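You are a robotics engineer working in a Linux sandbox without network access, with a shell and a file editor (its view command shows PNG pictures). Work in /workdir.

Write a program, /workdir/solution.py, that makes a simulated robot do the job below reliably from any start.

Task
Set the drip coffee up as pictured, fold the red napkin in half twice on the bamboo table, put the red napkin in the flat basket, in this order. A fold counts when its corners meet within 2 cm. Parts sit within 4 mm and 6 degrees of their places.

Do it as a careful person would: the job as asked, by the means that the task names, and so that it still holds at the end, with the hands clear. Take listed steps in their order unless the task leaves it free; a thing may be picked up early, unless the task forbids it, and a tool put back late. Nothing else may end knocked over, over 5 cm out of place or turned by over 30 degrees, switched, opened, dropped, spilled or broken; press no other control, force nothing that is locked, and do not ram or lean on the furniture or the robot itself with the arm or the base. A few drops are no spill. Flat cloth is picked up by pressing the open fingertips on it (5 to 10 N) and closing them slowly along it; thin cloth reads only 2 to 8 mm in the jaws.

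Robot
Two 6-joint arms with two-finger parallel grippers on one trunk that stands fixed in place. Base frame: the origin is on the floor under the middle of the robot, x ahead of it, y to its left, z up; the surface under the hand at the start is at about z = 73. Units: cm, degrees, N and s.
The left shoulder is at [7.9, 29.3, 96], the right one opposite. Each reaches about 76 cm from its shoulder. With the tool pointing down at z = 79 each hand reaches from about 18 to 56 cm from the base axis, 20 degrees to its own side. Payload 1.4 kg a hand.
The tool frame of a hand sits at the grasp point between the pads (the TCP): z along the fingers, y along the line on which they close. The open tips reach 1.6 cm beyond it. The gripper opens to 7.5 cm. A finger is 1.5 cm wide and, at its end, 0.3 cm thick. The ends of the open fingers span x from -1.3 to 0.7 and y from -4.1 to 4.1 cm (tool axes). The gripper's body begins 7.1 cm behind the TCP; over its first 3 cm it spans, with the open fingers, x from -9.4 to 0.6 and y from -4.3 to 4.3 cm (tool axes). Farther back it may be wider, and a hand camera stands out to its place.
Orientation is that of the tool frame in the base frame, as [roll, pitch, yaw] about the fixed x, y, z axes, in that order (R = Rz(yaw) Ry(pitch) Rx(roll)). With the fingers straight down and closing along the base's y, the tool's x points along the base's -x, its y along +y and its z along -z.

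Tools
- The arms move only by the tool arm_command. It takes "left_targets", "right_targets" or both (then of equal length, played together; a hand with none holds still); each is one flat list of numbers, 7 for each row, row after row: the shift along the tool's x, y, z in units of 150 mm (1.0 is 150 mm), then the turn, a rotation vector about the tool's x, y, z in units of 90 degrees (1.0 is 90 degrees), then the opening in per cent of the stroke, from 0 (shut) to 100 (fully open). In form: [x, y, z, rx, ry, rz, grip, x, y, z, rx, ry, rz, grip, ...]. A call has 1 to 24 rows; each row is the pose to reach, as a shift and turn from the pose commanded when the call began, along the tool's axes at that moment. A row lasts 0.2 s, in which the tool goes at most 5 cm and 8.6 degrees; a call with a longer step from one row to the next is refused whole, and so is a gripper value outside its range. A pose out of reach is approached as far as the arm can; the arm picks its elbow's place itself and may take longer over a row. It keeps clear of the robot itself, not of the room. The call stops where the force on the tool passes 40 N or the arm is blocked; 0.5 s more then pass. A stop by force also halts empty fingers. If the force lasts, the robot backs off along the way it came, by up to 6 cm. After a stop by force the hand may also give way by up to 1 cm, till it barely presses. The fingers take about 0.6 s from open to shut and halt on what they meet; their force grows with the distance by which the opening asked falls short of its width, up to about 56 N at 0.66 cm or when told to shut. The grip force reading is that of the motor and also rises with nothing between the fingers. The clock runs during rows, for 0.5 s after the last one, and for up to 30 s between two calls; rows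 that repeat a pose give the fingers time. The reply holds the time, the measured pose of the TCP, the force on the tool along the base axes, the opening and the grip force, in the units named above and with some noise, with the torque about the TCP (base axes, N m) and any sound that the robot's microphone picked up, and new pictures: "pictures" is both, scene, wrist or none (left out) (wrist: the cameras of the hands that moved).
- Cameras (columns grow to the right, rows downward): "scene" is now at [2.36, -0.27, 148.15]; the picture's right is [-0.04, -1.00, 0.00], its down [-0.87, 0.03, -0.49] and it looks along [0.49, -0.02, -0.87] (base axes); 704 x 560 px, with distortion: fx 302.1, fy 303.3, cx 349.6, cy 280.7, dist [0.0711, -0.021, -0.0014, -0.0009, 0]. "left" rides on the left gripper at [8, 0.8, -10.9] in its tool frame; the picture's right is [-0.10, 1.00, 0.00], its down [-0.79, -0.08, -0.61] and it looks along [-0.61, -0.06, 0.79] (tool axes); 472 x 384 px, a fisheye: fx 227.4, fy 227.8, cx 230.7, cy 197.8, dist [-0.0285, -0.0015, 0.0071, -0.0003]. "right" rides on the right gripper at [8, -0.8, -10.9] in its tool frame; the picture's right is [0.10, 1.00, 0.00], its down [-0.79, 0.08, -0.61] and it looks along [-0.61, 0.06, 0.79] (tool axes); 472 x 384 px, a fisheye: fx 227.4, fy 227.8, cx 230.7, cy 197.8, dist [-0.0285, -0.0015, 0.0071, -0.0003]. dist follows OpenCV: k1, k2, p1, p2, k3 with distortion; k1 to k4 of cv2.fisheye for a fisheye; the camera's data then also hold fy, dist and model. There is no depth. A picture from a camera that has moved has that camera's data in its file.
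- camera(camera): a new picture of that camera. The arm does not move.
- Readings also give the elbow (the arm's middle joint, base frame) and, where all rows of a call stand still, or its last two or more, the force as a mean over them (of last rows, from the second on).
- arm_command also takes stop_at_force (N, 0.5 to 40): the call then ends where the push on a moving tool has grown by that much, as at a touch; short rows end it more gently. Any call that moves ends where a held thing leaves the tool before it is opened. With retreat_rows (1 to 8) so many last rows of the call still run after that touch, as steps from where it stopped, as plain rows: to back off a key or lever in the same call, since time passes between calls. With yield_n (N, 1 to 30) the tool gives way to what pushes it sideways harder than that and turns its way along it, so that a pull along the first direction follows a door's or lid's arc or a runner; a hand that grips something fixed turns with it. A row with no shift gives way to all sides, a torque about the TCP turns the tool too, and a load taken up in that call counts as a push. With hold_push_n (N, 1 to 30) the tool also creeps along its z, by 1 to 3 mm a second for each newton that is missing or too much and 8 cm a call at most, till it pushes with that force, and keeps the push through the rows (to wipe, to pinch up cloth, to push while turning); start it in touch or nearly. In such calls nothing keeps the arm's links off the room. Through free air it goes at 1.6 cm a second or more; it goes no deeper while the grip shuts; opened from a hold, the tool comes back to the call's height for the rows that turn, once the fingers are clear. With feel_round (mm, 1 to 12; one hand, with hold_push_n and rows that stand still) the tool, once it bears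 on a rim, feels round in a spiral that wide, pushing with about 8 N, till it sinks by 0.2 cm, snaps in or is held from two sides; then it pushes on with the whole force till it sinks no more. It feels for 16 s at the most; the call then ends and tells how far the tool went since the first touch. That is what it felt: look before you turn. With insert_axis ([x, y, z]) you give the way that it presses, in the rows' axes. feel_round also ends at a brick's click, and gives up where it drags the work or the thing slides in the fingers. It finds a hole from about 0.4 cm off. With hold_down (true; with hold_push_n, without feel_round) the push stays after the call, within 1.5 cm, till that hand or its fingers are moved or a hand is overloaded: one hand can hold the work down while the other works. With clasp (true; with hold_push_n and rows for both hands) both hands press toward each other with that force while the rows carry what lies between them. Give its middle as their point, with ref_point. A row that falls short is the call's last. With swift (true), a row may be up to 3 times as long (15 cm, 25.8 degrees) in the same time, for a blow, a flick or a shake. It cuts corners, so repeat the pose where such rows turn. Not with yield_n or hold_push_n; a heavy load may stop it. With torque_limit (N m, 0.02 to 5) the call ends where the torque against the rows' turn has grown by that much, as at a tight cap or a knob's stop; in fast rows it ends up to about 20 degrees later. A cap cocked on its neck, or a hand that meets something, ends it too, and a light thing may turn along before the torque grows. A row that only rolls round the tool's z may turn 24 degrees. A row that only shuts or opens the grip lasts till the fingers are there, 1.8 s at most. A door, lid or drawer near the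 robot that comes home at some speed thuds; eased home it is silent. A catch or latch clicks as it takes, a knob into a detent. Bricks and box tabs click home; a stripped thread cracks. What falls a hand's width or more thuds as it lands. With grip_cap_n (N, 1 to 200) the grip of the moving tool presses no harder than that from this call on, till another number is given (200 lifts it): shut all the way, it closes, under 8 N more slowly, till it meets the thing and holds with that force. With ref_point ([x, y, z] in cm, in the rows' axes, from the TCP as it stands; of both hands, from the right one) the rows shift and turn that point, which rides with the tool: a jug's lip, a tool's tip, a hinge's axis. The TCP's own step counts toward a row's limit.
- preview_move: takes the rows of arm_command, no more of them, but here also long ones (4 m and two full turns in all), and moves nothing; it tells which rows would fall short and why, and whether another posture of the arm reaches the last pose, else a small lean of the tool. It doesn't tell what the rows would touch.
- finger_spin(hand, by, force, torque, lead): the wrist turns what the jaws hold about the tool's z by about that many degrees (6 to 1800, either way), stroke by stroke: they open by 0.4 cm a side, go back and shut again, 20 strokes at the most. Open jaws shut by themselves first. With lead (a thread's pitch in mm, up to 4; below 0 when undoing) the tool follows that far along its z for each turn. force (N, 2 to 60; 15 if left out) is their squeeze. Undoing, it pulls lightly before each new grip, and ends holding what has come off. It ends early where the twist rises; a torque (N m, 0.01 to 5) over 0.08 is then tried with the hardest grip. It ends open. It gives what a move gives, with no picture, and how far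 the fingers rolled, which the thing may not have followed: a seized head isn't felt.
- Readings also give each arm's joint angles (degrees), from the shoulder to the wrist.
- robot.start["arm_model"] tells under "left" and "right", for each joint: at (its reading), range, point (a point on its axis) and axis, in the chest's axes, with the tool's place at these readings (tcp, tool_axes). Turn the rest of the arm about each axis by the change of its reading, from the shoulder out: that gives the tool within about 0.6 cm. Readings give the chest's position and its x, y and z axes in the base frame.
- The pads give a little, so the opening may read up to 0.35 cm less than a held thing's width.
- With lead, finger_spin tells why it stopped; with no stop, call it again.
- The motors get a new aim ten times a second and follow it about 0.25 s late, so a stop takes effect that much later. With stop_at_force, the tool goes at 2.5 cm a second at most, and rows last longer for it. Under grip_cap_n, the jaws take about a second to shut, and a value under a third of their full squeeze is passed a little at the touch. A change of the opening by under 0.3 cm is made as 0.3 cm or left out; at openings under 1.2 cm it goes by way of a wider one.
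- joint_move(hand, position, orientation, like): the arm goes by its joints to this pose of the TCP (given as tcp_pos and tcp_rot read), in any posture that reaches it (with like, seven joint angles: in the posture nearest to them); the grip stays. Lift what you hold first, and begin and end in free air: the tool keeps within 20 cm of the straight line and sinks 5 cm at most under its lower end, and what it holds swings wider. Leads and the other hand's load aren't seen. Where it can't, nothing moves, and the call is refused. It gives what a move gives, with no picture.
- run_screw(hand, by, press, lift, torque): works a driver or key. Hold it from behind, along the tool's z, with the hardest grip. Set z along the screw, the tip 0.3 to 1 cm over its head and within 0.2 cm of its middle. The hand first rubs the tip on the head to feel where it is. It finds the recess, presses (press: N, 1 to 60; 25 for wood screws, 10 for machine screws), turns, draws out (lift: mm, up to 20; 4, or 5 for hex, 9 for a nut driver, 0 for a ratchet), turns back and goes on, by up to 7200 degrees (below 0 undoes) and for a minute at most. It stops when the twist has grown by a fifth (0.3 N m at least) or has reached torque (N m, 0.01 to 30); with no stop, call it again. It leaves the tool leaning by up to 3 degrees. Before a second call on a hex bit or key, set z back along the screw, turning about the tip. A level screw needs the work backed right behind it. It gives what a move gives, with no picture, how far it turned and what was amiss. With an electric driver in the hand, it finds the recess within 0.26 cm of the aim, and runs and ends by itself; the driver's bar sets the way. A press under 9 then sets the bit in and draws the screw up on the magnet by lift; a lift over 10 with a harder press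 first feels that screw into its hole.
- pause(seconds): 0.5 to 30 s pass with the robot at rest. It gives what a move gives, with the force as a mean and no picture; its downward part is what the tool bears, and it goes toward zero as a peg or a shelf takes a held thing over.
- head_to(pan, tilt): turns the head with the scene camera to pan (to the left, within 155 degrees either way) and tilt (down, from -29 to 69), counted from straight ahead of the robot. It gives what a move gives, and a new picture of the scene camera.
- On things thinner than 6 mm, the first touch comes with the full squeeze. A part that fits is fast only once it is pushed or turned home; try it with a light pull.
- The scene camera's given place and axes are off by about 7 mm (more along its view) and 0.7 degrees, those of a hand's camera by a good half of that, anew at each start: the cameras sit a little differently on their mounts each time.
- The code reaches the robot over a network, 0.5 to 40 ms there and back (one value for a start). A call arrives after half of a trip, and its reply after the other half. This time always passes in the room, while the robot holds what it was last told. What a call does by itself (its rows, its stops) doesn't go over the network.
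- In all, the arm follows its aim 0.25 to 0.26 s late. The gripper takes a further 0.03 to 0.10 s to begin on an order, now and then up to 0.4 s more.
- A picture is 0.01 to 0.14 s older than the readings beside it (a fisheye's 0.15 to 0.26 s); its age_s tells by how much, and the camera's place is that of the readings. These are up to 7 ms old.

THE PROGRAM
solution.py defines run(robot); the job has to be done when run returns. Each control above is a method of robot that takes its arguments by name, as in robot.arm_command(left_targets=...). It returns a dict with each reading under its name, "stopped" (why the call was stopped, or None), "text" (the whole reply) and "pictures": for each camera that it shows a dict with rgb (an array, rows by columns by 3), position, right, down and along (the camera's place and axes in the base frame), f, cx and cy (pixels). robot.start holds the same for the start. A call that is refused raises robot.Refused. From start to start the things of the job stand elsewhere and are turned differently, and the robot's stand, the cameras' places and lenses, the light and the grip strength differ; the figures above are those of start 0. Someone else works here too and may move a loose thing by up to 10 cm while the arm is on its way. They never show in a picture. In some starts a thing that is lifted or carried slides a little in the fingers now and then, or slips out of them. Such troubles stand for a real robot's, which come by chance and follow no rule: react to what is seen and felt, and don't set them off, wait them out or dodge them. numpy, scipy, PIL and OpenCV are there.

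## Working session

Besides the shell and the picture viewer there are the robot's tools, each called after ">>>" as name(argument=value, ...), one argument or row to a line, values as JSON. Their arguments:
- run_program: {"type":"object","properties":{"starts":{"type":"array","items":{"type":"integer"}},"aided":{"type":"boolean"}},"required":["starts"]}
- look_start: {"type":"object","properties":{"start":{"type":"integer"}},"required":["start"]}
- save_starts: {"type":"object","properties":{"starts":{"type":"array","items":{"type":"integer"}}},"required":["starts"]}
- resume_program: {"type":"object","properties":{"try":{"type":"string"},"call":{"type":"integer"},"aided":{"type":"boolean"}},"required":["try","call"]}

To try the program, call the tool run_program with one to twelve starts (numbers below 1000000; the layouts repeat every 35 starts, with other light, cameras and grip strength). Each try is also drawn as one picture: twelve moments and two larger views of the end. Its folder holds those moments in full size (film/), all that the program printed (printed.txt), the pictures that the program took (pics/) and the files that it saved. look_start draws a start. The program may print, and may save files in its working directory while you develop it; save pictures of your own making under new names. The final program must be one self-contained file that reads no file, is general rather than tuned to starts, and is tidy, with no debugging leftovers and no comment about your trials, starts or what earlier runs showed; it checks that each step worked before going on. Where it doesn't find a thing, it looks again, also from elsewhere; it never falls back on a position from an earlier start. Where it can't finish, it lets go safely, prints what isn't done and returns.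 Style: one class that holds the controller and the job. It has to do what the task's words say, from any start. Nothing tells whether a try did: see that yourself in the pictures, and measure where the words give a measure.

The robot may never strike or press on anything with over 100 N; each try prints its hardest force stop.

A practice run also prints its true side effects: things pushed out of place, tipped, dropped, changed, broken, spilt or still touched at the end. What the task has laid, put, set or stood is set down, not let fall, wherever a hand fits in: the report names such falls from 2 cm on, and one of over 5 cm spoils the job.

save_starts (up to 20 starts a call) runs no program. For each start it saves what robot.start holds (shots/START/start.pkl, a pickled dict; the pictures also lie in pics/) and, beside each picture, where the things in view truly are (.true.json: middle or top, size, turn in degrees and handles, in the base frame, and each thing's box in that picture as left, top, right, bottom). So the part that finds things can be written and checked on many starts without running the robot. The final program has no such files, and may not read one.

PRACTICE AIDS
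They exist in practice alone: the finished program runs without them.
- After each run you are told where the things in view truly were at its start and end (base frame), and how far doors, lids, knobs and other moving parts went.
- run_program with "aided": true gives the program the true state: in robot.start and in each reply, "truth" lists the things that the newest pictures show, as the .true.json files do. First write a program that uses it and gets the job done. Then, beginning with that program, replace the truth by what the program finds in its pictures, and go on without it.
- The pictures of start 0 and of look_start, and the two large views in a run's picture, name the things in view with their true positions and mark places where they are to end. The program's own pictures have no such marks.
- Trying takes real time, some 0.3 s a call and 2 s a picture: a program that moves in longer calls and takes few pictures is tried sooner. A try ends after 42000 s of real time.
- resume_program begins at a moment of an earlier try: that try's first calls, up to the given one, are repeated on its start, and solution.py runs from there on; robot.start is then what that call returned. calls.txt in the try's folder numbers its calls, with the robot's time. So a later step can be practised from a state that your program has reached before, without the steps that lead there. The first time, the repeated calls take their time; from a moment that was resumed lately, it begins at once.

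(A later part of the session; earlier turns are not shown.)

```bash
cd /workdir && cat src/40_plan.py src/60_coffee.py; cat tmp/wv.py tmp/f41.py tmp/f49.py
```

```text
# ---------------------------------------------------------------- room to move

# The coffee in the card's order: each part's support, its height on it, and how deep it dips in.
STACKING = {'tumbler': ('server', BOARD, 0.7), 'phin': ('tumbler', 7.25, 0.55), 'press': ('phin', 1.95, 4.15),
            'lid': ('phin', 5.4, 0.7), 'pot': ('server', BOARD, 0.7), 'tea': ('server', BOARD, 0.7)}
# How each part is held: its width in the jaws and the height of the fingertips on it.
GRIPS = {'tumbler': (5.5, 5.2), 'phin': (5.4, 3.5), 'press': (1.2, 2.7), 'lid': (1.45, 1.8),
         'pot': (4.1, 2.3), 'tea': (4.6, 2.3)}
PAD = np.array([-0.35, 0, 0.9])
TIPS = np.array([0.2, 0, TIP])
GRIP_FORCE = 35
LEANS = range(10, 57, 4)
# Flat things as rounded boxes: corner radius, bottom, top and half the straight lengths.
SLABS = {'server': [(2.07, 0, RING_TOP, 6.4, 4.7)], 'basket': [(1.5, 0, 2.4, 8.5, 8.5)],
         'napkin': [(0.1, 0, 0.1, 15, 15)], 'card': [(0.1, 0, 31, 5, 28)], 'table': [(0.1, -30, 0, 200, 200)]}
CARD = shift(8.3) @ turn(1, 28) @ shift(5)  # it leans back, close behind the server
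HAND_BALLS = np.array([[x, y, -8.2, 1.3] for x in (-0.6, -4.4, -6.4, -8.4) for y in (-3.9, -2, 0, 2, 3.9)]
                      + [[-4.4, 0, z, 3.3] for z in (-12, -17, -22)]
                      + [[8.7, 0.8, -12.2, 2.3], [8.7, -0.8, -12.2, 2.3], [5, 0, -13, 1.3], [2, 0, -13, 1.3]])
FINGER_BALLS = np.array([[0.7 - r - share * (2 - 2 * r + 0.86 * (TIP - z)), r, z, r] for share in (0, 0.5, 1)
                         for z, r in ((1.4, 0.2), (0, 0.3), (-1.5, 0.45), (-3, 0.75), (-4.5, 1.1), (-6, 1.3))])


def opening(width):
    return min(width + 2.2, STROKE)


def seat(name, poses):
    support, height, _ = STACKING[name]
    return poses[support] @ shift(*SEATS.get(name, (0, 0))[:2], height)


def supports(name):
    return {STACKING[name][0]} | supports(STACKING[name][0]) if name in STACKING else set()


def grip_pose(name, foot, yaw, lean):
    """The tool's pose for holding a part that stands upright at foot."""
    pose = tool_pose([0, 0, 0], yaw, lean)
    axis, lowest = carry(pose, PAD), carry(pose, [0.5, 0, TIP])
    return shift(*(foot - [axis[0], axis[1], lowest[2] - GRIPS[name][1]])) @ pose


def tips_pose(spot, yaw, lean, roll=0.0):
    """The tool's pose with its fingertips at a spot; a roll tilts it sideways."""
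    return shift(*spot) @ turn(2, yaw) @ turn(0, roll) @ turn(1, 180 - lean) @ shift(*-TIPS)


def distance(balls, name, pose):
    """The least distance of balls (x, y, z, radius in the last axis) from a thing."""
    points = carry(invert(pose), balls[..., :3])
    least = np.inf
    for radius, bottom, top, *straight in BODIES.get(name) or SLABS[name]:
        out = norm(np.maximum(abs(points[..., :2]) - (straight or 0), 0), axis=-1) - radius
        up = np.maximum(points[..., 2] - top, bottom - points[..., 2])
        gap = np.hypot(np.maximum(out, 0), np.maximum(up, 0)) + np.minimum(np.maximum(out, up), 0)
        least = min(least, (gap - balls[..., 3]).min())
    return least


def clearance(tools, gap, poses, spared=(), load=None):
    """The least distance of the hand from the things, over the given tool poses.

    load is a held part's name and pose in the tool. It and the fingers' ends may touch the spared things.
    """
    fingers = np.vstack([(FINGER_BALLS + [0, gap / 2, 0, 0]) * [1, side, 1, 1] for side in (1, -1)])
    ends, body = fingers[fingers[:, 2] > -2], np.vstack([fingers[fingers[:, 2] <= -2], HAND_BALLS])
    if load:
        rim = [[r * np.cos(a), r * np.sin(a), z] for r, bottom, top in BODIES[load[0]] for z in (bottom, top)
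               for a in np.arange(10) * np.pi / 5]
        ends = np.vstack([ends, np.column_stack([carry(load[1], rim), np.zeros(len(rim))])])
    balls = np.vstack([body, ends])
    balls = np.array([np.column_stack([carry(tool, balls[:, :3]), balls[:, 3]]) for tool in tools])
    return min(distance(balls[:, :len(body)] if name in spared else balls, name, pose)
               for name, pose in poses.items() if not (load and name == load[0]))


def outward(hand, point):
    """The level direction from a shoulder to a point."""
    way = np.array([point[0] - 6, point[1] + 30 * SIDE[hand], 0])
    return way / norm(way)


def best_yaw(hand, name, foot, lean, poses, spared, rise):
    """The merit and the yaw of the best way to come down on a part's place by rise."""
    options = [(-np.inf, 0.0)]
    for swing in range(-90, 91, 10):
        yaw = heading(outward(hand, foot)) + swing
        tools = [shift(z=z) @ grip_pose(name, foot, yaw, lean) for z in (0, rise / 2, rise)]
        slack = min(leeway(hand, tools[0]), leeway(hand, tools[2]))
        if slack > 2:
            room = clearance(tools, opening(GRIPS[name][0]), poses, spared)
            merit = min(room, 1.2) * 2 + min(room, 3) * 0.3 + min(slack, 10) / 8 - abs(swing) / 150
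            options.append((merit - 10 * (room < 0.4), yaw))
    return max(options)


def plan_part(name, poses, foot, leans=LEANS):
    """The best merit, hand, lean, and yaws for taking a part and setting it at foot; the merit is over 0 if it can be done."""
    others = {other: pose for other, pose in poses.items() if other != name}
    plans = []
    for hand, lean in itertools.product(SIDE, leans):
        down, yaw_down = best_yaw(hand, name, foot, lean, others, supports(name), STACKING[name][2] + 1)
        if down > -5:
            up, yaw_up = best_yaw(hand, name, poses[name][:3, 3], lean, others, supports(name), 4)
            plans.append((min(up, down) + 0.2 * max(up, down) - abs(lean) / 50, hand, lean, yaw_up, yaw_down))
    return max(plans, default=(-np.inf, None, 0, 0, 0))


def seating_merit(poses):
    """The merit of the hardest place to come down on, when the parts are set up in their order."""
    poses, merits = dict(poses), []
    for name in STACKING:
        del poses[name]
        merits.append(max(best_yaw(hand, name, seat(name, poses)[:3, 3], lean, poses, supports(name), 2)[0]
                          for hand, lean in itertools.product(SIDE, LEANS)))
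        poses[name] = seat(name, poses)
    return min(merits)


def free_spots(poses, cloth, edge):
    """Spots on the table within easy reach that keep off the things and the cloth, the roomiest first."""
    spots = np.array(list(itertools.product(np.arange(max(edge + 5, 30), 53, 2), range(-40, 10, 2), [TABLE])))
    rooms = [min(norm(cloth - spot, axis=1).min(), distance(np.append(spot, 5), 'server', poses['server']),
                 *(distance(np.append(spot, 0), name, pose) for name, pose in poses.items() if name in RINGS)) for spot in spots]
    return [spots[i] for i in np.argsort(rooms)[::-1] if rooms[i] > 4.5]


def plan_aside(name, poses, cloth, edge):
    """A free spot for a part, and the hand, lean and yaws for bringing it there."""
    others = {other: pose for other, pose in poses.items() if other != name}
    for foot in free_spots(others, cloth, edge)[:5]:
        merit, *plan = plan_part(name, poses, foot, range(-22, 57, 8))
        if merit > 0:
            return foot, *plan
    raise RuntimeError(f'there is no room to handle the {name}')


def ring_grip(way, poses):
    """The merit, hand, width and pose in the server's frame of the best grip round a ring for sliding it along way."""
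    grips = [(-np.inf,)]
    for (x, y, radius), hand, lean, swing in itertools.product(SEATS.values(), SIDE, range(16, 53, 6), range(-80, 81, 10)):
        foot, width = carry(way[0], [x, y, BOARD + 0.1]), 2 * (radius + RING_WALL)
        grip = invert(way[0]) @ tips_pose(foot, heading(outward(hand, foot)) + swing, lean)
        slack = min(leeway(hand, pose @ grip) for pose in way[::2])
        if slack > 3:
            room = clearance([pose @ grip for pose in way], opening(width), poses, ['server'])
            grips.append((min(room, 1.2) - 0.7 - 10 * (room < 0.7) + min(slack, 10) / 20 - lean / 200, hand, width, grip))
    return max(grips, key=lambda grip: grip[0])


def plan_slide(poses, cloth, wanted):
    """A short way for the empty server to where its seating merit is over wanted, and a grip for it; or None."""
    outline = np.array([[x, y, 1] for x in np.linspace(-6.4, 6.4, 7) for y in np.linspace(-4.7, 4.7, 4)])
    others, ways = {name: pose for name, pose in poses.items() if name not in ('server', 'table')}, []
    for x, y, angle in itertools.product(range(-8, 1), range(-6, 7, 3), range(-78, 79, 13)):
        way = [shift(x * share, y * share) @ poses['server'] @ turn(2, angle * share) for share in np.linspace(0, 1, 5)]
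        balls = np.array([np.column_stack([carry(pose, outline), np.full(len(outline), 2.07)]) for pose in way])
        if all(distance(balls[1:], name, pose) > min(1.0, distance(balls[0], name, pose)) for name, pose in others.items()) \
                and distance(np.column_stack([cloth, np.ones(len(cloth))]), 'server', way[-1]) > 0:
            big, pot, tea = (norm(carry(way[-1], [*ring[:2], 0])[:2] - [6, -30]) for ring in SEATS.values())
            effort = 0.4 * np.hypot(x, y) + abs(angle) / 15 + 3 * (np.hypot(x, y) > 4.5 or abs(angle) > 30)
            ways.append((max(2 * max(pot + 1, tea - 1) - big, 64) + effort, len(ways), way))
    for _, _, way in sorted(ways)[:6]:
        if seating_merit({**poses, 'server': way[-1]}) > wanted:
            merit, *grip = ring_grip(way, poses)
            if merit > 0:
                return way, *grip
    return None


def steps_between(start, end, stride, angle):
    change = untwist(invert(start) @ end)
    return int(np.ceil(max(norm(change[:3]) / stride, norm(change[3:]) / angle, 1e-6)))


def plan_route(hand, hands, goal, gap, poses, spared=(), load=None):
    """Waypoints that rise, cross and come down, as low as the things allow; and their clearance."""
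    def raised(pose, height, back):
        low, out = pose[2, 3], outward(hand, pose[:3, 3])
        pose = shift(*-back * out) @ shift(z=max(height - low, 0)) @ pose
        for _ in range(20):
            q = joints(hand, pose)
            step = (float(body_room(hand, q) < 2.5) - (q[2] < 30)) * out - [0, 0, q[3] > 85 and pose[2, 3] > low + 1]
            if not step.any():
                break
            pose = shift(*step) @ pose
        return pose

    def apart(tools):
        return min(room_between({**hands, hand: tool}) for tool in tools)

    start = hands[hand]
    wanted = min(2.5, clearance([start, goal], gap, poses, spared, load) - 0.1)
    lowest, routes = max(start[2, 3], goal[2, 3]), []
    for height, (back, aside) in itertools.product(np.arange(lowest, max(lowest + 5, 103), 2), ((0, 0), (5, 0), (10, 0), (0, 10))):
        way = [start, raised(start, height, 0), raised(shift(y=-aside * SIDE[hand]) @ goal, height, back), goal]
        if back or aside:
            way.insert(3, raised(goal, min(height, goal[2, 3] + 4), 0))
        tools = [blend(a, b, share) for a, b in zip(way, way[1:])
                 for share in np.linspace(0, 1, steps_between(a, b, 1.5, 6) + 1)[1:]]
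        over = [tool for tool in tools if min(norm((tool - end)[:2, 3]) for end in (start, goal)) > 1.5]
        room = min(clearance(tools, gap, poses, spared, load) - wanted,
                   clearance(over, gap, poses, (), load) - min(wanted, 1.5) if over else 0)
        room += min(0, min(leeway(hand, tool) for tool in tools) - 0.5)
        room += min(0, apart(tools[::2]) - min(2.5, apart([start, goal]) - 0.2))
        routes.append((room, way[1:]))
        if room >= 0:
            break
    room, way = max(routes, key=lambda route: route[0])
    return way, room + wanted

    # ------------------------------------------------------------ the coffee

    def off_seat(self, name, aside=(0, 0, 0)):
        """A part's distance from its place, or from a spot aside of it, level and in height, and its tilt."""
        miss = invert(shift(*aside) @ seat(name, self.poses())) @ self.pose(name)
        return norm(miss[:2, 3]), miss[2, 3], np.degrees(np.arccos(min(miss[2, 2], 1)))

    def sunk(self, name):
        """Whether the press has dipped into the cup, where little of it shows."""
        if name != 'press' or 'phin' not in self.anchor:
            return False
        level, height, _ = self.off_seat(name)
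        return level < 1.5 and height < STACKING[name][2] + 0.8

    def between_pads(self, hand, name, x):
        held = invert(self.tool(hand, x)) @ self.pose(name, x)
        return np.array([carry(held, [0, 0, GRIPS[name][1] + 1])[1] / 0.06, held[1, 2] / np.radians(0.7)])

    def holds(self, hand, width):
        return abs(self.reading[hand + '_finger_gap'] - width) < 0.7

    def withdraw(self, hand, rise, **options):
        """Draws a hand back from a thing: upward, and along the fingers where they lean."""
        start = self.tool(hand)
        back = -start[:3, 2] * [1, 1, 0]
        self.go(hand, shift(*(back * rise * 0.7)) @ shift(z=rise) @ start, speed=1.5, **options)

    def sighted(self, name, hand):
        """Whether a thing is where it is thought to be; if the hand's last picture missed it, it looks from higher up."""
        if name in self.missed:
            self.go(hand, shift(z=6) @ self.tool(hand), speed=2.0, look=True)
        return name not in self.missed

    def grasp(self, name, hand, grip, width, above):
        """Comes down on a thing and closes the fingers on it; grip gives the hand's pose from the thing's."""
        def goal(rise=0.0):
            return shift(z=rise) @ grip(self.pose(name))

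        self.park('left' if hand == 'right' else 'right')
        planned = self.pose(name)[:3, 3]
        self.travel(hand, goal(above), gap=opening(width), look=True)
        if not self.sighted(name, hand) or norm(self.pose(name)[:3, 3] - planned) > 1.5:
            raise RuntimeError(f'the {name} has been moved')
        self.go(hand, goal(above), goal(0.3), speed=1.5, look=True)
        for _ in range(5):
            if (abs(goal() - self.tool(hand))[:3, 3] < [0.2, 0.2, 0.3]).all():
                break
            self.nudge(hand, goal(), look=True)
        if norm((goal() - self.tool(hand))[:3, 3]) > 0.7:
            raise RuntimeError(f'the {name} is not between the fingers')
        self.fingers(hand, width + 0.5, 2, grip_cap_n=GRIP_FORCE)
        self.fingers(hand, 0, 1, grip_cap_n=GRIP_FORCE)
        if not self.holds(hand, width):
            raise RuntimeError(f'the fingers missed the {name}')

    def take(self, name, hand, lean, yaw):
        """Grips a part and lifts it a little."""
        width, height = GRIPS[name]
        self.grasp(name, hand, lambda pose: grip_pose(name, pose[:3, 3], yaw, lean), width, HEIGHTS[name] - height + 3)
        self.origin = self.pose(name)[:3, 3], yaw
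        self.forget(name, 1, [0.15, 0.15, 0.03, 1.5, 1.5, 0])
        self.learn(lambda x: self.between_pads(hand, name, x), hand, name)
        self.hand_over(name, hand)
        self.go(hand, shift(z=2) @ self.tool(hand), speed=1.0, look=True)

    def holding_at(self, hand, foot, yaw):
        """The hand's pose that has the held part upright at foot."""
        back = invert(self.load(hand)[1])
        return shift(*foot) @ turn(2, yaw + 90 - heading(back[:2, 1])) @ back

    def let_go(self, name, hand, rest):
        """Opens the fingers on a part that should come to rest at the given pose, and looks at it."""
        self.fingers(hand, GRIPS[name][0] + 0.5, 3)
        self.put(name, rest, [0.12, 0.12, 0.1, 1.5, 1.5, 0])
        self.missed.discard(name)
        self.fingers(hand, min(GRIPS[name][0] + 1.3, STROKE), 2, look=True)
        self.withdraw(hand, HEIGHTS[name] - GRIPS[name][1] + 2, look=True)

    def set_down(self, name, hand, yaw):
        """Brings the held part over its place, lowers it in and lets go.

        The hand's camera tells least how far away the part is, so further tries aim a little nearer and farther.
        """
        depth, aside = STACKING[name][2], np.zeros(3)

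        def over(rise):
            return self.holding_at(hand, seat(name, self.poses())[:3, 3] + aside + [0, 0, rise], yaw)

        def step(rise, wiggle=0.0):
            for support in supports(name):
                self.loosen(support, 0.02 + wiggle / 5, 0.15)
            self.nudge(hand, over(rise), wiggle, look=True)
            return self.off_seat(name, aside)[:2]

        self.travel(hand, over(depth + 2), supports(name), speed=2.0, look=True)
        if 'server' in self.missed:
            self.survey()
            self.travel(hand, over(depth + 2), supports(name), speed=2.0, look=True)
        for attempt, farther in enumerate((0, -0.2, 0.2, 0, -0.4, 0.4)):
            aside = farther * turn(2, yaw)[:3, 0]
            level, height, _ = self.off_seat(name, aside)
            for _ in range(7):
                if level < 0.1 and depth + 0.15 < height < depth + 1.0:
                    break
                level, height = step(max(depth + 0.6, height - 0.7))
            stalls = 0
            while height > (0.5 if name == 'press' else 0.15) and stalls < (1 if height < 0.3 else 3):
                before = height
                level, height = step(max(height - 0.9, -0.2), (0.2 + 0.04 * attempt) * stalls)
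                stalls += height > before - 0.12
            if height < max(0.35, depth / 4):
                break
            self.go(hand, shift(z=max(depth + 1 - height, 0.8)) @ self.tool(hand), speed=0.7, look=True)
        else:
            raise RuntimeError(f'the {name} does not go into its place')
        self.let_go(name, hand, seat(name, self.poses()))

    def stand(self, name, hand, foot, yaw):
        """Stands a held part on a free spot."""
        self.travel(hand, self.holding_at(hand, foot + [0, 0, 1.5], yaw), speed=2.0, look=True)
        for _ in range(5):
            if self.pose(name)[2, 3] > foot[2] + 0.15:
                self.nudge(hand, self.holding_at(hand, foot, yaw), look=True)
        self.let_go(name, hand, shift(*self.pose(name)[:2, 3], foot[2]))

    def set_aside(self, name):
        foot, hand, lean, yaw_up, yaw_down = plan_aside(name, self.poses(), self.cloth, self.edge)
        self.take(name, hand, lean, yaw_up)
        self.stand(name, hand, foot, yaw_down)

    def slide_server(self, way, hand, width, grip):
        """Grips a ring of the empty server and slides it over the table."""
        self.grasp('server', hand, lambda pose: pose @ grip, width, 4)
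        self.put('server', way[-1], [0.8, 0.8, 0.02, 0.1, 0.1, 5])
        self.go(hand, *(pose @ grip for pose in way[1:]), speed=0.7)
        self.fingers(hand, opening(width))
        self.withdraw(hand, 4, look=True)
        self.survey()

    def make_room(self):
        """Brings the empty server's rings within easy reach; the part nearest to it may have to give way."""
        for _ in range(3):
            poses = self.poses()
            merit = seating_merit(poses)
            slide = plan_slide(poses, self.cloth, merit + 0.6 if merit > 0 else 2) if merit < 3.3 else None
            if slide:
                self.slide_server(*slide)
            elif merit > 0:
                return
            else:
                self.set_aside(min(STACKING, key=lambda name: norm((poses[name] - poses['server'])[:3, 3])))
        if seating_merit(self.poses()) < 0:
            raise RuntimeError('the server is out of reach')

    def place(self, name):
        def plan():
            return plan_part(name, self.poses(), seat(name, self.poses())[:3, 3])

        merit, hand, lean, yaw_up, yaw_down = plan()
        if merit < 0:
            self.set_aside(name)
            merit, hand, lean, yaw_up, yaw_down = plan()
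        if merit < 0:
            raise RuntimeError(f'there is no room to handle the {name}')
        self.take(name, hand, lean, yaw_up)
        self.set_down(name, hand, yaw_down)
        if not self.sighted(name, hand) or (np.abs(self.off_seat(name)) > [0.4, 0.4, 5]).any():
            raise RuntimeError(f'the {name} does not sit in its place')
        self.placed.append(name)
from seq import *
def weave(picture, eye, frame, size):
    """lattice vectors (rows) in the frame, purity"""
    xs, ys = (np.arange(-s/2, s/2+.01, .15) for s in size)
    pixels = project(picture, carry(invert(eye) @ frame, np.dstack(np.meshgrid(xs, ys, 0.15, indexing='ij'))))
    window = np.outer(np.hanning(len(xs)), np.hanning(len(ys))) ** .7
    weight = window * (sample(picture['clear'], pixels) > .9)
    if weight.sum() < .9 * window.sum(): return None
    red = sample(picture['planes'], pixels)[..., 2]
    red = red - np.average(red, weights=weight)
    along, across, waves, pure = np.arange(.38, .66, .002), np.arange(-.2, .2, .004), [], []
    for ks in ((along, across), (across, along)):
        power = abs(np.exp(2j*np.pi*np.outer(ks[0], xs)) @ (red*weight) @ np.exp(2j*np.pi*np.outer(ys, ks[1])))
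        i, j = np.unravel_index(power.argmax(), power.shape)
        waves.append([ks[0][i], ks[1][j]]); pure.append(2*power[i, j]**2 / weight.sum() / (weight*red**2).sum())
    return np.linalg.inv(waves).T, np.array(pure)
def post(L,e):
    """job with the belief after this observation"""
    j=job(e);j.truth={};j.observe(e['cam'],pic(e));return j
# f41.py RUN...: fold-2 packet length seen by the left wrist at each waypoint vs the outcome
from seq import *
import re
ims=[];D=[]
for run in sys.argv[1:]:
  for d in sorted(glob.glob('/workdir/runs/'+run+'_*')):
    L=load(d.split('/')[-1]);P=phases(L);F=[e for t,e in P if t=='F2' and not offsets(e)[0]]
    if not F: continue
    E=[e for e in L if 'second_fold' in e['where'] and e['cam']=='left'];i=max(n for n,e in enumerate(E) if e['where'].endswith('open_toward'))
    Cf=offsets(F[-1])[2];pl=[x for t_,x in P if t_=='pinl'][-1];a=offsets(pl)[1];R=turn(2,a)[:3,:3]
    s='';row=[]
    for e in E[i-5:i+2]+[E[-1]]:
        j=job(e);p=j.develop('left',pic(e));C=np.array(e['state']['truth']['red napkin']['own_corners']);tip=carry(j.tool('left'),TIPS)
        fr=flat_frame(C[3],a+180);k=j.spot_corner('left',fr,1,4)
        if k is None: s+='      None      |';row.append([np.nan]*3);continue
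        S=(cloth_spots(p,j.eye('left'))-fr[:3,3]-k)@R;B=S[(S[:,1]<-1.5)&(S[:,1]>-4)]
        l=-np.quantile(B[:,0],.004);t=(tip-fr[:3,3]-k)@R;s+=' %5.1f %3.1f %4.1f |'%(t[0],t[2],l);row.append([t[0],t[2],l])
    base=max(Cf[0,0],0);print(run,d[-4:],s,'c1 %4.1f c2 %4.1f'%(Cf[1,0]-base,Cf[2,0]-base));D.append((run,row,Cf[1,0]-base,Cf[2,0]-base))
pickle.dump(D,open('f41.pkl','wb'))
# f49.py hand RUN..: weave scale at the fold-1 waypoints vs true held offsets
from wv import *
hand=sys.argv[1];c=3 if hand=='left' else 2;D=[]
for run in sys.argv[2:]:
  for d in sorted(glob.glob('/workdir/runs/'+run+'_*')):
    L=load(d.split('/')[-1]);P=phases(L);F1=[e for t,e in P if t=='F1'];F=[e for t,e in P if t in('F2','pre') and not offsets(e)[0]]
    if not F1: continue
    E=[e for e in L if 'first_fold' in e['where'] and e['cam']==hand];i=max(n for n,e in enumerate(E) if e['where'].endswith('open_toward'))
    _,a,C1,_=offsets(F1[0]);R=turn(2,a)[:3,:3];s='';row=[]
    for e,sx in zip(E[i-3:i],(6,5,3.2)):
        j=post(L,e);p=j.pictures[hand];C=np.array(e['state']['truth']['red napkin']['own_corners'])
        fr=flat_frame(C[c],a-90);k=j.spot_corner(hand,fr,SIDE[hand],5)
        w=None if k is None else weave(p,j.eye(hand),shift(*k)@fr@shift(sx/2+.2,SIDE[hand]*3.7),(sx,7))
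        if w is None: s+='          None         |';row.append(None);continue
        sc=2.02/norm(w[0],axis=1);s+=' %.2f %.2f p%.2f,%.2f h%4.1f|'%(*sc,*w[1],j.eye(hand)[2,3]-73)
        row.append(dict(sc=sc,p=w[1],eye=j.eye(hand)[:3,3],tip=carry(j.tool(hand),TIPS),corner=fr[:3,3]+k,R=R))
    held=(C[3-c]-C[c])@R;res=C1[0] if hand=='left' else C1[1]-C1[2]
    print(run,d[-4:],s,'held %4.1f,%4.1f,%3.1f'%tuple(held),'res %4.1f,%4.1f'%tuple(res[:2]),'fin %4.1f,%4.1f'%tuple((offsets(F[-1])[2][0])[:2]) if F and c==3 else '');D.append((run,d[-4:],row,held,res,offsets(F[-1])[2] if F else None,e['state']['tilts'][hand]))
pickle.dump(D,open('f49%s.pkl'%hand[0],'wb'))
```

```bash
cd /workdir/tmp && cat seq.py rp.py f40.py ed.py mock.py; cat ../src/30_vision.py | sed -n 1,110p
```

```text
# seq.py RUN [tags]: napkin offsets (relative to corner 3, packet frame) at the end of each phase
from rp import *
def phases(L):
    S=[];last=''
    for e in L:
        t=e['state']['truth'].get('red napkin');w=e['where']
        if not t or t['lies_open']>.9: continue
        if 'survey' in w: tag={'first_fold':'F1','second_fold':'F2','square_up':'SQ','swivel':'SW','draw_into_basket':'END'}.get(last)
        else:
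            last=next((n for n in('first_fold','second_fold','square_up','swivel','draw_into_basket') if n in w),last);tag=None
            if last=='second_fold': tag='opn'+e['cam'][0] if w.endswith('open_toward') else 'pre' if w.endswith('smooth>touch') else 'pin'+e['cam'][0] if w.endswith('pinch>rise') else None
            elif last=='square_up': tag='sqp' if w.endswith('pinch>rise') else 'sqo' if w.endswith('square_up>rise') or w.endswith('open_toward') else None
            elif last=='draw_into_basket': tag='cap' if w.endswith('pinch>rise') else 'cal' if w.endswith('basket>lead') else None
        if not tag: continue
        if S and S[-1][0]==tag: S.pop()
        S.append((tag,e))
    return S
def offsets(e):
    t=e['state']['truth']['red napkin'];C=np.array(t['own_corners']);one=norm(C[0]-C[1])>20
    a=heading(C[3]-C[2]) if one else heading(C.mean(0)-t['centre'])-45;R=turn(2,a)[:3,:3]
    return one,a,(C-C[3])@R,t
if __name__=='__main__':
  for d in sorted(glob.glob('/workdir/runs/'+sys.argv[1]+'*')):
    L=load(d.split('/')[-1]);o=open(d+'/out.txt').read();k=d.split('start')[-1];print(k,o.split('\n')[0][:70],[l[3:50] for l in o.split('\n') if l[:2]=='>>'][:8])
    for tag,e in phases(L):
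        if len(sys.argv)>2 and tag not in sys.argv[2:]: continue
        one,a,C,t=offsets(e);f=lambda v:'%4.1f,%4.1f,%4.1f'%tuple(v)
        if one: print('   %-4s#%d a%3.0f 0-3 %s | 1-2 %s'%(tag,e['i'],a,f(C[0]),f(C[1]-C[2])))
        else: print('   %-4s#%d a%3.0f c0 %s | c1 %s | c2 %s MAX %.1f xy %.1f'%(tag,e['i'],a,f(C[0]),f(C[1]),f(C[2]),norm(C[:,None]-C,axis=2).max(),norm(C[:,None,:2]-C[:,:2],axis=2).max()))
import pickle,cv2,numpy as np,sys,glob,copy
sys.path.insert(0,'/workdir/tmp')
import core as c
from core import *
from mont import mont
from shapefit import drawfit,NM
np.set_printoptions(precision=2,suppress=True,linewidth=170)
def load(run):
    L=[];f=open(glob.glob('/workdir/runs/'+run+'/log.pkl')[0],'rb')
    while True:
        try: L.append(pickle.load(f))
        except Exception: break
    return L
def pic(e): return dict(e['pic'],rgb=cv2.imdecode(e['png'],1))
def job(e):
    j=Job.__new__(Job);j.__dict__.update(copy.deepcopy(e['state']));j.pictures={};return j
def show(j,cam,sc=2,names=None):
    p=j.pictures[cam];P={n:j.pose(n) for n in j.anchor}
    return drawfit(p,p['rgb'],j.eye(cam),P,sc,names)
def crop(j,cam,name,im,sc,half=110,z=3):
    u=project(j.pictures[cam],carry(invert(j.eye(cam))@j.pose(name),[0,0,z]))
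    x,y=int(u[0]*sc),int(u[1]*sc);h=int(half*sc)
    im=cv2.copyMakeBorder(im,h,h,h,h,0);return im[max(y,0):max(y,0)+2*h,max(x,0):max(x,0)+2*h]
if __name__=='__main__':
    L=load(sys.argv[1]);name=sys.argv[2];ims=[];sc=float(sys.argv[3]);half=int(sys.argv[4])
    for a in sys.argv[5:]:
        raw=a.endswith('r');e=L[int(a.rstrip('r'))];j=job(e);j.observe(e['cam'],pic(e))
        im=show(j,e['cam'],sc,['basket'] if raw else None)
        if raw: im=cv2.resize(pic(e)['rgb'][...,::-1],None,fx=sc,fy=sc,interpolation=cv2.INTER_CUBIC)
        if name!='all': im=crop(j,e['cam'],name,im,sc,half)
        im=np.ascontiguousarray(im);cv2.putText(im,a,(5,20),0,.7,(0,255,255),2);ims.append(im)
    cv2.imwrite('/workdir/tmp/a.png',mont(ims,max(1,min(len(ims),1400//ims[0].shape[1]))))
# f40.py RUN...: all fold-2 left pinches: readings, outer cloth, outcome
from seq import *
import re
ims=[]
for run in sys.argv[1:]:
  for d in sorted(glob.glob('/workdir/runs/'+run+'_*')):
    L=load(d.split('/')[-1]);P=phases(L);F=[e for t,e in P if t=='F2' and not offsets(e)[0]]
    E=[e for e in L if 'second_fold' in e['where'] and e['cam']=='left']
    I=[n for n,e in enumerate(E) if e['where'].endswith('pressed')]
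    for i in I:
        if i+2>=len(E): continue
        r=next((n for n in range(i+1,len(E)) if E[n]['where'].endswith('rise')),None)
        if r is None: continue
        e0,e1,e2=E[i],E[r-1],E[r];j0,j1,j2=job(e0),job(e1),job(e2)
        one,a,C0,_=offsets(e0);R=turn(2,a)[:3,:3];way=R[:,0];C2=offsets(e2)[2]
        if not one: continue
        p=j2.develop('left',pic(e2));S=(cloth_spots(p,j2.eye('left'))-carry(j2.tool('left'),TIPS))@R
        p1=j1.develop('left',pic(e1));S1=(cloth_spots(p1,j1.eye('left'))-carry(j1.tool('left'),TIPS))@R
        out=lambda S:np.sum((S[:,0]<-.5)&(S[:,0]>-5)&(abs(S[:,1])<5))*PITCH**2
        lv=lambda j:j.lever('left',way);T=j0.tool('left');T1=j1.tool('left')
        roll=lambda T:np.degrees(T[:3,1][2])*np.sign(T[:3,1]@way)
        res=''
        if i==I[-1] and F: Cf=offsets(F[-1])[2];res='c1 %4.1f,%4.1f c2 %5.1f,%4.1f'%(*Cf[1,:2],*Cf[2,:2])
        print(run,d[-4:],e0['i'],'s %4.1f,%4.1f'%tuple((C0[1]-C0[2])[:2]),'lean %2.0f'%j0.tilts['left'][1],'sw %3.0f'%j0.tilts['left'][0],'lev %4.1f F %4.1f'%(lv(j0),j0.reading['left_force'][2]),'roll %4.1f>%4.1f'%(roll(T),roll(T1)),'mv %4.1f,%4.1f,%4.1f'%tuple((carry(T1,TIPS)-carry(T,TIPS))@R),'gap %.2f'%j2.reading['left_finger_gap'],'dz %4.1f'%(C2[1,2]-C2[2,2]),'z2 %3.1f'%(C2[2,2]-(carry(j2.tool('left'),TIPS)-carry(T,TIPS))[2]),'out %.1f %.1f'%(out(S1),out(S)),res)
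        im=pic(e2)['rgb'][...,::-1];im=cv2.resize(im[115:235,170:303][::-1,::-1],(200,180),interpolation=cv2.INTER_CUBIC)
        im=np.clip(im*1.3,0,255).astype('u1');cv2.putText(im,'%s:%d'%(d[-4:],e0['i']),(3,14),0,.5,(0,255,255),2);ims.append(im)
cv2.imwrite('a.png',mont(ims,9))
import os
def sub(f,a,b,n=1):
    f=os.path.join('/workdir',f);s=open(f).read();assert a in s,(f,a);assert n==0 or s.count(a)==n,(f,a,s.count(a));open(f,'w').write(s.replace(a,b))
# kinematic dry run of the napkin steps on layouts: worst joint leeway, hand-hand room, clearance
import sys,traceback
from plan2 import *
import core,re
src=open('/workdir/tmp/x2.py').read();V=eval(re.search(r'^V=(.*)$',src,re.M)[1]);core.V=V
def rpy(T):
    R=T[:3,:3];return [np.degrees(np.arctan2(R[2,1],R[2,2])),np.degrees(-np.arcsin(R[2,0])),np.degrees(np.arctan2(R[1,0],R[0,0]))]
class Fake:
    Refused=KeyError
    def __init__(s,P):
        s.P=P;s.T={h:tool_pose([22,-41*SIDE[h],100],-20*SIDE[h]) for h in SIDE};s.g={h:7.5 for h in SIDE};s.t=0;s.w={};s.start=s.rep();s.n=0
    def rep(s):
        r={'stopped':None,'text':'','clock':s.t,'pictures':{h:dict(position=[0,0,0],right=[1,0,0],down=[0,1,0],along=[0,0,1]) for h in (*SIDE,'scene')}}
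        for h in SIDE: r.update({h+'_tcp_pos':s.T[h][:3,3],h+'_tcp_rot':rpy(s.T[h]),h+'_finger_gap':max(s.g[h],.2),h+'_joint angles':[0]*7,h+'_force':[0,0,0],h+'_moment':[0,0,0]})
        return r
    def arm_command(s,left_targets=None,right_targets=None,**o):
        R={h:np.reshape(t,(-1,7)) for h,t in (('left',left_targets),('right',right_targets)) if t};T0=dict(s.T);s.n+=1
        w='>'.join(f.name for f in traceback.extract_stack() if f.name in Job.__dict__ and f.name not in('play','glide','go'))
        for i in range(len(next(iter(R.values())))):
            s.t+=.2
            for h,r in R.items():
                T=T0[h]@twist(r[i,:6]*np.repeat([15,90],3));d=untwist(invert(s.T[h])@T)
                if 'hold_push_n' not in o: assert norm(d[:3])<5 and norm(d[3:])<8.6,(w,d)
                if 'hold_push_n' in o: T=T@shift(z=max(carry(T,TIPS)[2]-73.1,0)/-T[2,2])
                s.T[h]=T;s.g[h]=r[i,6]*.075
                if V.get('vv') and h=='right' and 'second_fold>re' in w: print(w,carry(T,TIPS),np.array(rpy(T)),'%.1f %.1f'%(clearance([T],s.g[h],s.P,('table','basket')),room_between(s.T)),min(s.P,key=lambda n:clearance([T],s.g[h],{n:s.P[n]})))
                m=s.w.setdefault(w.split('>')[0],{})
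                for k,v in ((h[0]+'lee',leeway(h,T)),(h[0]+'clr',clearance([T],s.g[h],s.P,('table','basket'))),('room',room_between(s.T))):
                    if v<m.get(k,(99,))[0]: m[k]=(v,w.split('>',1)[-1])
        return s.rep()
    def joint_move(s,**k): return s.rep()
    def head_to(s,**k): return s.rep()
class M(Job):
    def P(s,*a): pass
    def observe(s,*a): return set(FOUND)
    def spot_corner(s,h,f,*a): return np.zeros(3)
    spot_side=spot_corner
    def lever(s,*a): return 0
    left_behind=lever
    def find_napkin(s):
        s.survey();s.k=getattr(s,'k',-1)+1
        if s.k in(1,2) :
            F=s.last[0];B=carry(F,[7,15,0])[0]-max(V['far'],s.edge+18)
            C=carry(F,[[0,15,0],[0,-15,0],[15,-15,0],[15,15,0]] if s.k==1 else [[0,15-B,0],[0,-B,0],[15,-B,0],[15,15-B,0]])
            s.corners=cloth_corners(C,s.yaw)[0]
        s.cloth=s.corners
        return np.array([15,15])
    def swivel(s,a,b):
        Job.swivel(s,a,b);s.corners=carry(b@invert(a),s.corners);s.yaw=heading(b[:2,0]);s.note_+=' sw%s'%b[:2,3]
    def share_in_basket(s): s.find_napkin();s.q_=getattr(s,'q_',-1)+1;return s.q_
    def draw_back(s,f,w):
        Job.draw_back(s,f,w)
        if w: s.last=strip_site(s.poses(),s.edge,s.corners[:,1].max()),0
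    def fit_open_napkin(s): s.put('napkin',flat_frame(s.corners.mean(0),0),[0]*6)
    def say(s,t,hands): s.note_=getattr(s,'note_','')+' '+t+str([s.tilts[h].round() for h in hands]).replace(' ','').replace('.','')
    def track(s,f,d,side,*a):
        if side<0: s.say('a',SIDE)
        Job.track(s,f,d,side,*a)
    def pressed(s,f,*a): s.say('p',f);s.at=carry(s.tool(list(f)[0]),TIPS)
    def touch(s,aims,*a): Job.touch(s,aims,*a);s.say('t',aims)
    def open_toward(s,hands,*a):
        s.say('',hands);Job.open_toward(s,hands,*a)
        if s.k>=2: s.corners=s.corners+(carry(s.tool(list(hands)[0]),TIPS)-s.at)*[1,1,0]
def dry(k,steps=None,v=False):
    P,C,edge=world(k);f=Fake(P);j=M(f);j.x[:]=0;j.missed=set();j.corners=C;j.edge=edge
    for n in FOUND: j.put(n,P[n],[0]*6)
    j.fixtures['card']=P['card'];out=''
    for st in steps or ('first_fold','second_fold','stow')[:2+V['stow']]:
        try: j.find_napkin();getattr(j,st)()
        except Exception: traceback.print_exc();break
        st=st;out+=' | '+st[:5]+' '+' '.join('%s %.1f %s'%(k,*x) for k,x in f.w.get(st,{}).items() if x[0]<(2 if 'lee' in k else .3))
        if v and st[0]=='f': out+=' at %s th%.0f'%(j.last[0][:2,3],heading(j.last[0][:2,1]))
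    print(k,'t%.0f n%d'%(f.t,f.n),out,j.note_.replace('array','').replace('(','').replace(')',''),flush=True)
if __name__=='__main__':
    for a in sys.argv[1:]:
        if '=' in a: exec('V[%r]=%s'%tuple(a.split('=',1)))
        elif a.endswith('.py'): exec(open(a).read())
        else: dry(int(a),v=True)


# ---------------------------------------------------------------- finding edges in a picture

def project(picture, points):
    """The pixels of points given in the camera's frame."""
    x, y, z = np.moveaxis(points, -1, 0)
    k = picture['dist']
    if picture['model'] == 'fisheye':
        r = np.hypot(x, y) + 1e-9
        angle = np.arctan2(r, z)
        a = np.minimum(angle, 1.3) ** 2
        scale = angle * (1 + a * (k[0] + a * (k[1] + a * (k[2] + a * k[3])))) / r
        u, v = x * scale, y * scale
    else:
        x, y = x / np.maximum(z, 1), y / np.maximum(z, 1)
        a = np.minimum(x * x + y * y, 3)
        scale = 1 + a * (k[0] + a * (k[1] + a * k[4]))
        u = x * scale + 2 * k[2] * x * y + k[3] * (a + 2 * x * x)
        v = y * scale + 2 * k[3] * x * y + k[2] * (a + 2 * y * y)
    return np.stack([u * picture['f'] + picture['cx'], v * picture['fy'] + picture['cy']], -1)


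def camera_pose(picture):
    u, _, vt = np.linalg.svd(np.array([picture['right'], picture['down'], picture['along']], float).T)
    pose = shift(*picture['position'])
    pose[:3, :3] = u @ vt
    return pose


def colour_planes(rgb):
    """Brightness, blueness and redness, all free of the exposure. Overexposed wood is restored from its blue."""
    smooth = cv2.GaussianBlur(np.asarray(rgb, np.float32), (0, 0), 0.8)
    burnt = np.clip((smooth[..., :2] - 240) / 10, 0, 1) * np.clip((232 - smooth[..., 2:]) / 12, 0, 1)
    smooth[..., :2] += burnt * np.maximum(smooth[..., 2:] * [1.47, 1.34] - smooth[..., :2], 0)
    grey = smooth.mean(2)
    red, green, blue = np.moveaxis(np.log(smooth + 12), 2, 0)
    light = max(float(np.percentile(grey, 85)), 60.0)
    return np.dstack([grey / light, blue - (red + green) / 2, red - green])


def sample(image, pixels):
    pixels = np.asarray(pixels, np.float32)
    rows = pixels.reshape(-1, pixels.shape[-2], 2)
    parts = [cv2.remap(image, rows[i:i + 30000], None, cv2.INTER_LINEAR) for i in range(0, len(rows), 30000)]
    return np.concatenate(parts).reshape(pixels.shape[:-1] + image.shape[2:])


def edge_rows(points, along, outward, look):
    """Edge points, one a row: place, tangent, outward direction and look."""
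    parts = [np.broadcast_to(part, (len(points), np.shape(part)[-1])) for part in (points, along, outward, look)]
    return np.hstack(parts)


def ring_edges(eye, look, half, radius, height, x=0, y=0, long=0, wide=0):
    count = int(np.clip(14 * radius, 10, 36)) // 4 * 4 if long == 0 else 12
    angles = (np.arange(count) + 0.5) * 2 * np.pi / count
    outward = np.column_stack([np.cos(angles), np.sin(angles), np.zeros(count)])
    points = radius * outward + np.sign(outward) * [long, wide, 0]
    if long:
        run = np.linspace(-1, 1, 13)
        for side in np.array([[1, 0, 0], [0, 1, 0], [-1, 0, 0], [0, -1, 0]]):
            straight = (side + np.outer(run, side[[1, 0, 2]])) * [long, wide, 0] + radius * side
            points, outward = np.vstack([points, straight]), np.vstack([outward, np.tile(side, (len(run), 1))])
    points = points + [x, y, height]
    sight = (eye - points) / norm(eye - points, axis=1)[:, None]
    facing = (sight * outward).sum(1)
    lowest, highest = SLOPES.get(look, (0.12, 1))
    shows = (facing * half >= 0.25 * (look in (GROOVE, SKYLINE))) & (sight[:, 2] > lowest) & (sight[:, 2] <= highest)
    return edge_rows(points, np.cross([0, 0, 1], outward), outward, look)[shows]


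def wall_edges(eye, look, r0, z0, r1, z1):
    slope = (r1 - r0) / (z1 - z0)
    cosine = (r0 + slope * (eye[2] - z0)) / max(norm(eye[:2]), 1e-6)
    if cosine > 0.6:
        return np.zeros((0, 14))
    share = np.linspace(0, 1, int(2 * (z1 - z0)) + 1)[:, None]
    rows = []
    for side in (1, -1):
        outward = turn(2, heading(eye) + side * np.degrees(np.arccos(max(cosine, -1))))[:3, 0]
        bottom, top = r0 * outward + [0, 0, z0], r1 * outward + [0, 0, z1]
        rows.append(edge_rows(bottom + share * (top - bottom), (top - bottom) / (z1 - z0), outward, look))
    return np.vstack(rows)


def hem_edges():
    rows = []
    for start, end, bows in zip(CORNERS, np.roll(CORNERS, -1, 0), BOWS):
        outward = np.cross(end - start, [0, 0, 1]) / norm(end - start)
        line = np.linspace(start, end, len(bows) + 2) + np.outer([0, *bows, 0], outward)
        rows.append(edge_rows((line[:-1] + line[1:]) / 2, np.diff(line, axis=0), outward, PINK))
    return np.vstack(rows)


def thing_edges(name, eye):
    """The edges of a thing that face an eye, all in the thing's frame."""
    if name == 'napkin':
        return hem_edges()
    return np.vstack([ring_edges(eye, *ring) for ring in RINGS[name]]
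                     + [wall_edges(eye, *wall) for wall in WALLS.get(name, [])])


def finger_edges(gap):
    rows = []
    for side, (line, outward) in itertools.product((1, -1), ((FINGER_BACK, 1), (FINGER_FACE, -1))):
        line = (line + [0, gap / 2, 0]) * [1, side, 1]
        steps = np.diff(line, axis=0)
        for share in (0.25, 0.75):
            rows.append(edge_rows(line[:-1] + share * steps, steps, [0, side * outward, 0], DARK))
```

```bash
cd /workdir/tmp && python3 seq.py 049 F1 pre F2 END | sed 's/{.*}//' | cut -c1-125
```

```text
1085  ['Done.']
   F1  #145 a  9 0-3  0.6,-1.5, 0.1 | 1-2  1.0,-0.3, 0.1
   pre #177 a 25 c0  0.4, 0.3, 0.0 | c1 -1.9, 0.1, 1.0 | c2 -13.6,-6.7, 1.5 MAX 15.7 xy 15.6
   F2  #181 a 26 c0  0.3, 0.4, 0.0 | c1 -2.0, 0.2, 0.9 | c2 -13.6,-6.7, 1.5 MAX 15.7 xy 15.6
   END #198 a 95 c0  0.3, 0.5, 0.0 | c1 -1.8,-0.1, 0.9 | c2 -10.6,-8.9, 0.8 MAX 14.4 xy 14.4
1087  ['the tumbler has been moved', "the fingers did not catch both of the napkin's ", "the fingers did not catch both of th
   F1  #129 a 14 0-3  0.4,-0.9, 0.0 | 1-2  0.6, 0.4, 0.2
   pre #141 a 16 0-3  0.4,-0.7, 0.2 | 1-2  0.4, 0.5,-0.1
   F2  #145 a 17 0-3  0.4,-0.8, 0.2 | 1-2  0.4, 0.5, 0.6
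   pre #160 a 18 0-3  0.4,-0.0, 0.1 | 1-2  0.3, 0.5, 0.3
   F2  #164 a 18 0-3  0.3, 0.1, 0.1 | 1-2  0.4, 0.6, 0.4
   pre #199 a 21 c0  0.2, 1.1, 0.0 | c1  0.8, 1.6, 0.4 | c2  1.0, 0.3, 0.6 MAX 1.9 xy 1.8
   F2  #203 a 23 c0  0.2, 1.1, 0.0 | c1  0.9, 1.7, 0.4 | c2  1.0, 0.6, 0.3 MAX 2.0 xy 1.9
1090  ['Done.']
   F1  #139 a 11 0-3 -0.1,-0.8, 0.2 | 1-2  0.2,-1.2, 0.1
   pre #171 a 18 c0 -0.0, 0.2, 0.0 | c1 -0.7,-0.4, 1.7 | c2 -0.5, 0.5, 1.4 MAX 1.9 xy 0.9
   F2  #175 a 17 c0 -0.0, 0.2, 0.0 | c1  0.4,-0.2, 1.2 | c2 -0.1, 0.9, 0.6 MAX 1.3 xy 1.2
   END #192 a 96 c0 -0.1, 0.2, 0.0 | c1 -0.7,-0.6, 1.3 | c2 -1.3, 0.6, 0.6 MAX 1.7 xy 1.5
1092  ['the tumbler has been moved', 'the phin slipped out of the fingers', '                                              ^'
   F1  #164 a 11 0-3  0.7,-1.3, 0.1 | 1-2  0.9,-0.3, 0.1
   pre #199 a 12 c0  0.7,-0.4, 0.0 | c1  2.1,-2.1, 0.4 | c2 -1.5,-1.1, 3.0 MAX 4.5 xy 3.7
   F2  #203 a 10 c0  0.8,-0.2, 0.0 | c1  2.5,-1.6, 0.0 | c2  2.2,-1.4, 0.2 MAX 3.0 xy 3.0
1094  ['Done.']
   F1  #121 a 14 0-3 -0.7,-0.4, 0.3 | 1-2 -0.4,-1.1, 0.2
   pre #153 a 17 c0 -0.8, 1.4, 0.0 | c1  0.3,-0.4, 1.1 | c2 -1.2, 2.0, 0.6 MAX 2.9 xy 2.8
   F2  #157 a 18 c0 -0.9, 1.4, 0.1 | c1  0.6,-0.1, 0.8 | c2 -1.1, 2.0, 0.4 MAX 2.8 xy 2.7
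   END #174 a 86 c0 -0.8, 1.3, 0.1 | c1  0.6,-0.5, 1.5 | c2 -1.5, 1.7, 0.0 MAX 3.4 xy 3.0
1097  ['Done.']
   F1  #110 a 10 0-3  0.6,-1.8, 0.2 | 1-2  0.9,-0.4, 0.1
   pre #142 a 15 c0  1.0,-0.3, 0.0 | c1  0.8,-0.9, 1.2 | c2 -0.8,-0.4, 2.2 MAX 2.8 xy 1.8
   F2  #146 a 15 c0  1.0,-0.3, 0.0 | c1  1.4,-0.5, 1.0 | c2  1.2, 0.6, 0.8 MAX 1.8 xy 1.5
   END #163 a 96 c0  1.0,-0.2, 0.0 | c1  0.4,-0.2, 1.1 | c2 -0.6, 1.2, 0.8 MAX 2.2 xy 2.1
1101  ['the fingers missed the phin', 'Done.']
   F1  #153 a  8 0-3  0.4,-0.7, 0.7 | 1-2  1.1, 0.4, 0.0
   pre #185 a  9 c0  0.5, 0.5, 0.0 | c1  0.8,-0.0, 0.6 | c2 -0.5,-1.0, 1.4 MAX 2.3 xy 1.8
   F2  #189 a 10 c0  0.5, 0.6, 0.0 | c1  0.8,-0.0, 0.6 | c2 -0.1,-0.7, 0.6 MAX 1.6 xy 1.5
   END #206 a 98 c0  0.3, 0.8, 0.0 | c1  0.1, 0.2, 0.5 | c2 -1.0, 0.2, 0.7 MAX 1.6 xy 1.4
1105  ['Done.']
   F1  #126 a  8 0-3  0.2,-1.3, 0.1 | 1-2  1.6,-0.3, 0.1
   pre #158 a 14 c0  0.7,-0.7, 0.0 | c1  0.4, 0.3, 0.4 | c2 -0.0,-0.2, 1.7 MAX 1.9 xy 1.0
   F2  #162 a 15 c0  0.7,-0.6, 0.0 | c1  0.3, 0.4, 0.5 | c2  0.7, 0.0, 0.4 MAX 1.2 xy 1.1
   END #179 a 90 c0  0.1,-0.6, 0.0 | c1 -0.4, 0.6, 0.5 | c2 -0.2, 0.3, 0.5 MAX 1.4 xy 1.3
1108  ['                                              ^']
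   F1  #184 a 11 0-3  0.7,-1.3, 0.1 | 1-2  1.5, 0.6, 0.0
   pre #216 a  7 c0  1.0,-0.3, 0.0 | c1  1.6,-0.2, 0.6 | c2  1.0,-1.3, 0.3 MAX 1.7 xy 1.7
1113  ['the tea does not sit in its place', 'there is no room to handle the tea', 'there is no room to handle the tea', 'the 
   F1  #143 a  7 0-3  0.8,-2.0, 0.3 | 1-2  2.1, 0.1, 0.1
   pre #175 a 21 c0  1.0,-1.1, 0.0 | c1 -0.5,-0.1, 0.3 | c2 -11.6,-6.6, 1.8 MAX 13.8 xy 13.7
   F2  #179 a 20 c0  1.0,-1.1, 0.0 | c1 -0.5,-0.0, 0.6 | c2 -11.7,-7.3, 1.5 MAX 14.2 xy 14.1
   END #196 a105 c0  1.5,-1.0, 0.1 | c1 -0.1,-0.3, 0.6 | c2 -9.0,-10.3, 1.2 MAX 14.0 xy 14.0
1116  ['Done.']
   F1  #126 a 12 0-3  0.4,-0.4, 0.8 | 1-2  0.9, 0.9, 0.0
   pre #158 a  8 c0 -0.2, 2.1, 0.2 | c1  1.7, 1.2, 0.0 | c2 -0.9, 1.7, 0.9 MAX 2.8 xy 2.6
   F2  #162 a  9 c0 -0.2, 2.2, 0.2 | c1  2.1, 1.3, 0.0 | c2 -0.9, 2.2, 0.5 MAX 3.2 xy 3.1
   END #179 a 89 c0 -0.1, 2.1, 0.2 | c1  1.8, 0.7, 2.4 | c2 -1.9, 1.8, 0.2 MAX 4.4 xy 3.9
1118  ['Done.']
   F1  #160 a  8 0-3  0.5,-0.9, 0.2 | 1-2  0.8,-0.0, 0.1
   pre #192 a  6 c0  0.5, 0.0, 0.0 | c1  2.4,-0.5, 0.0 | c2  1.7,-1.6, 0.5 MAX 2.4 xy 2.4
   F2  #196 a  6 c0  0.5, 0.1, 0.1 | c1  2.7,-0.5, 0.0 | c2  2.3,-1.2, 0.1 MAX 2.7 xy 2.7
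   END #213 a 84 c0  0.5, 0.0, 0.1 | c1  1.6,-1.9, 2.4 | c2  0.3,-1.4, 1.5 MAX 3.4 xy 2.4
```

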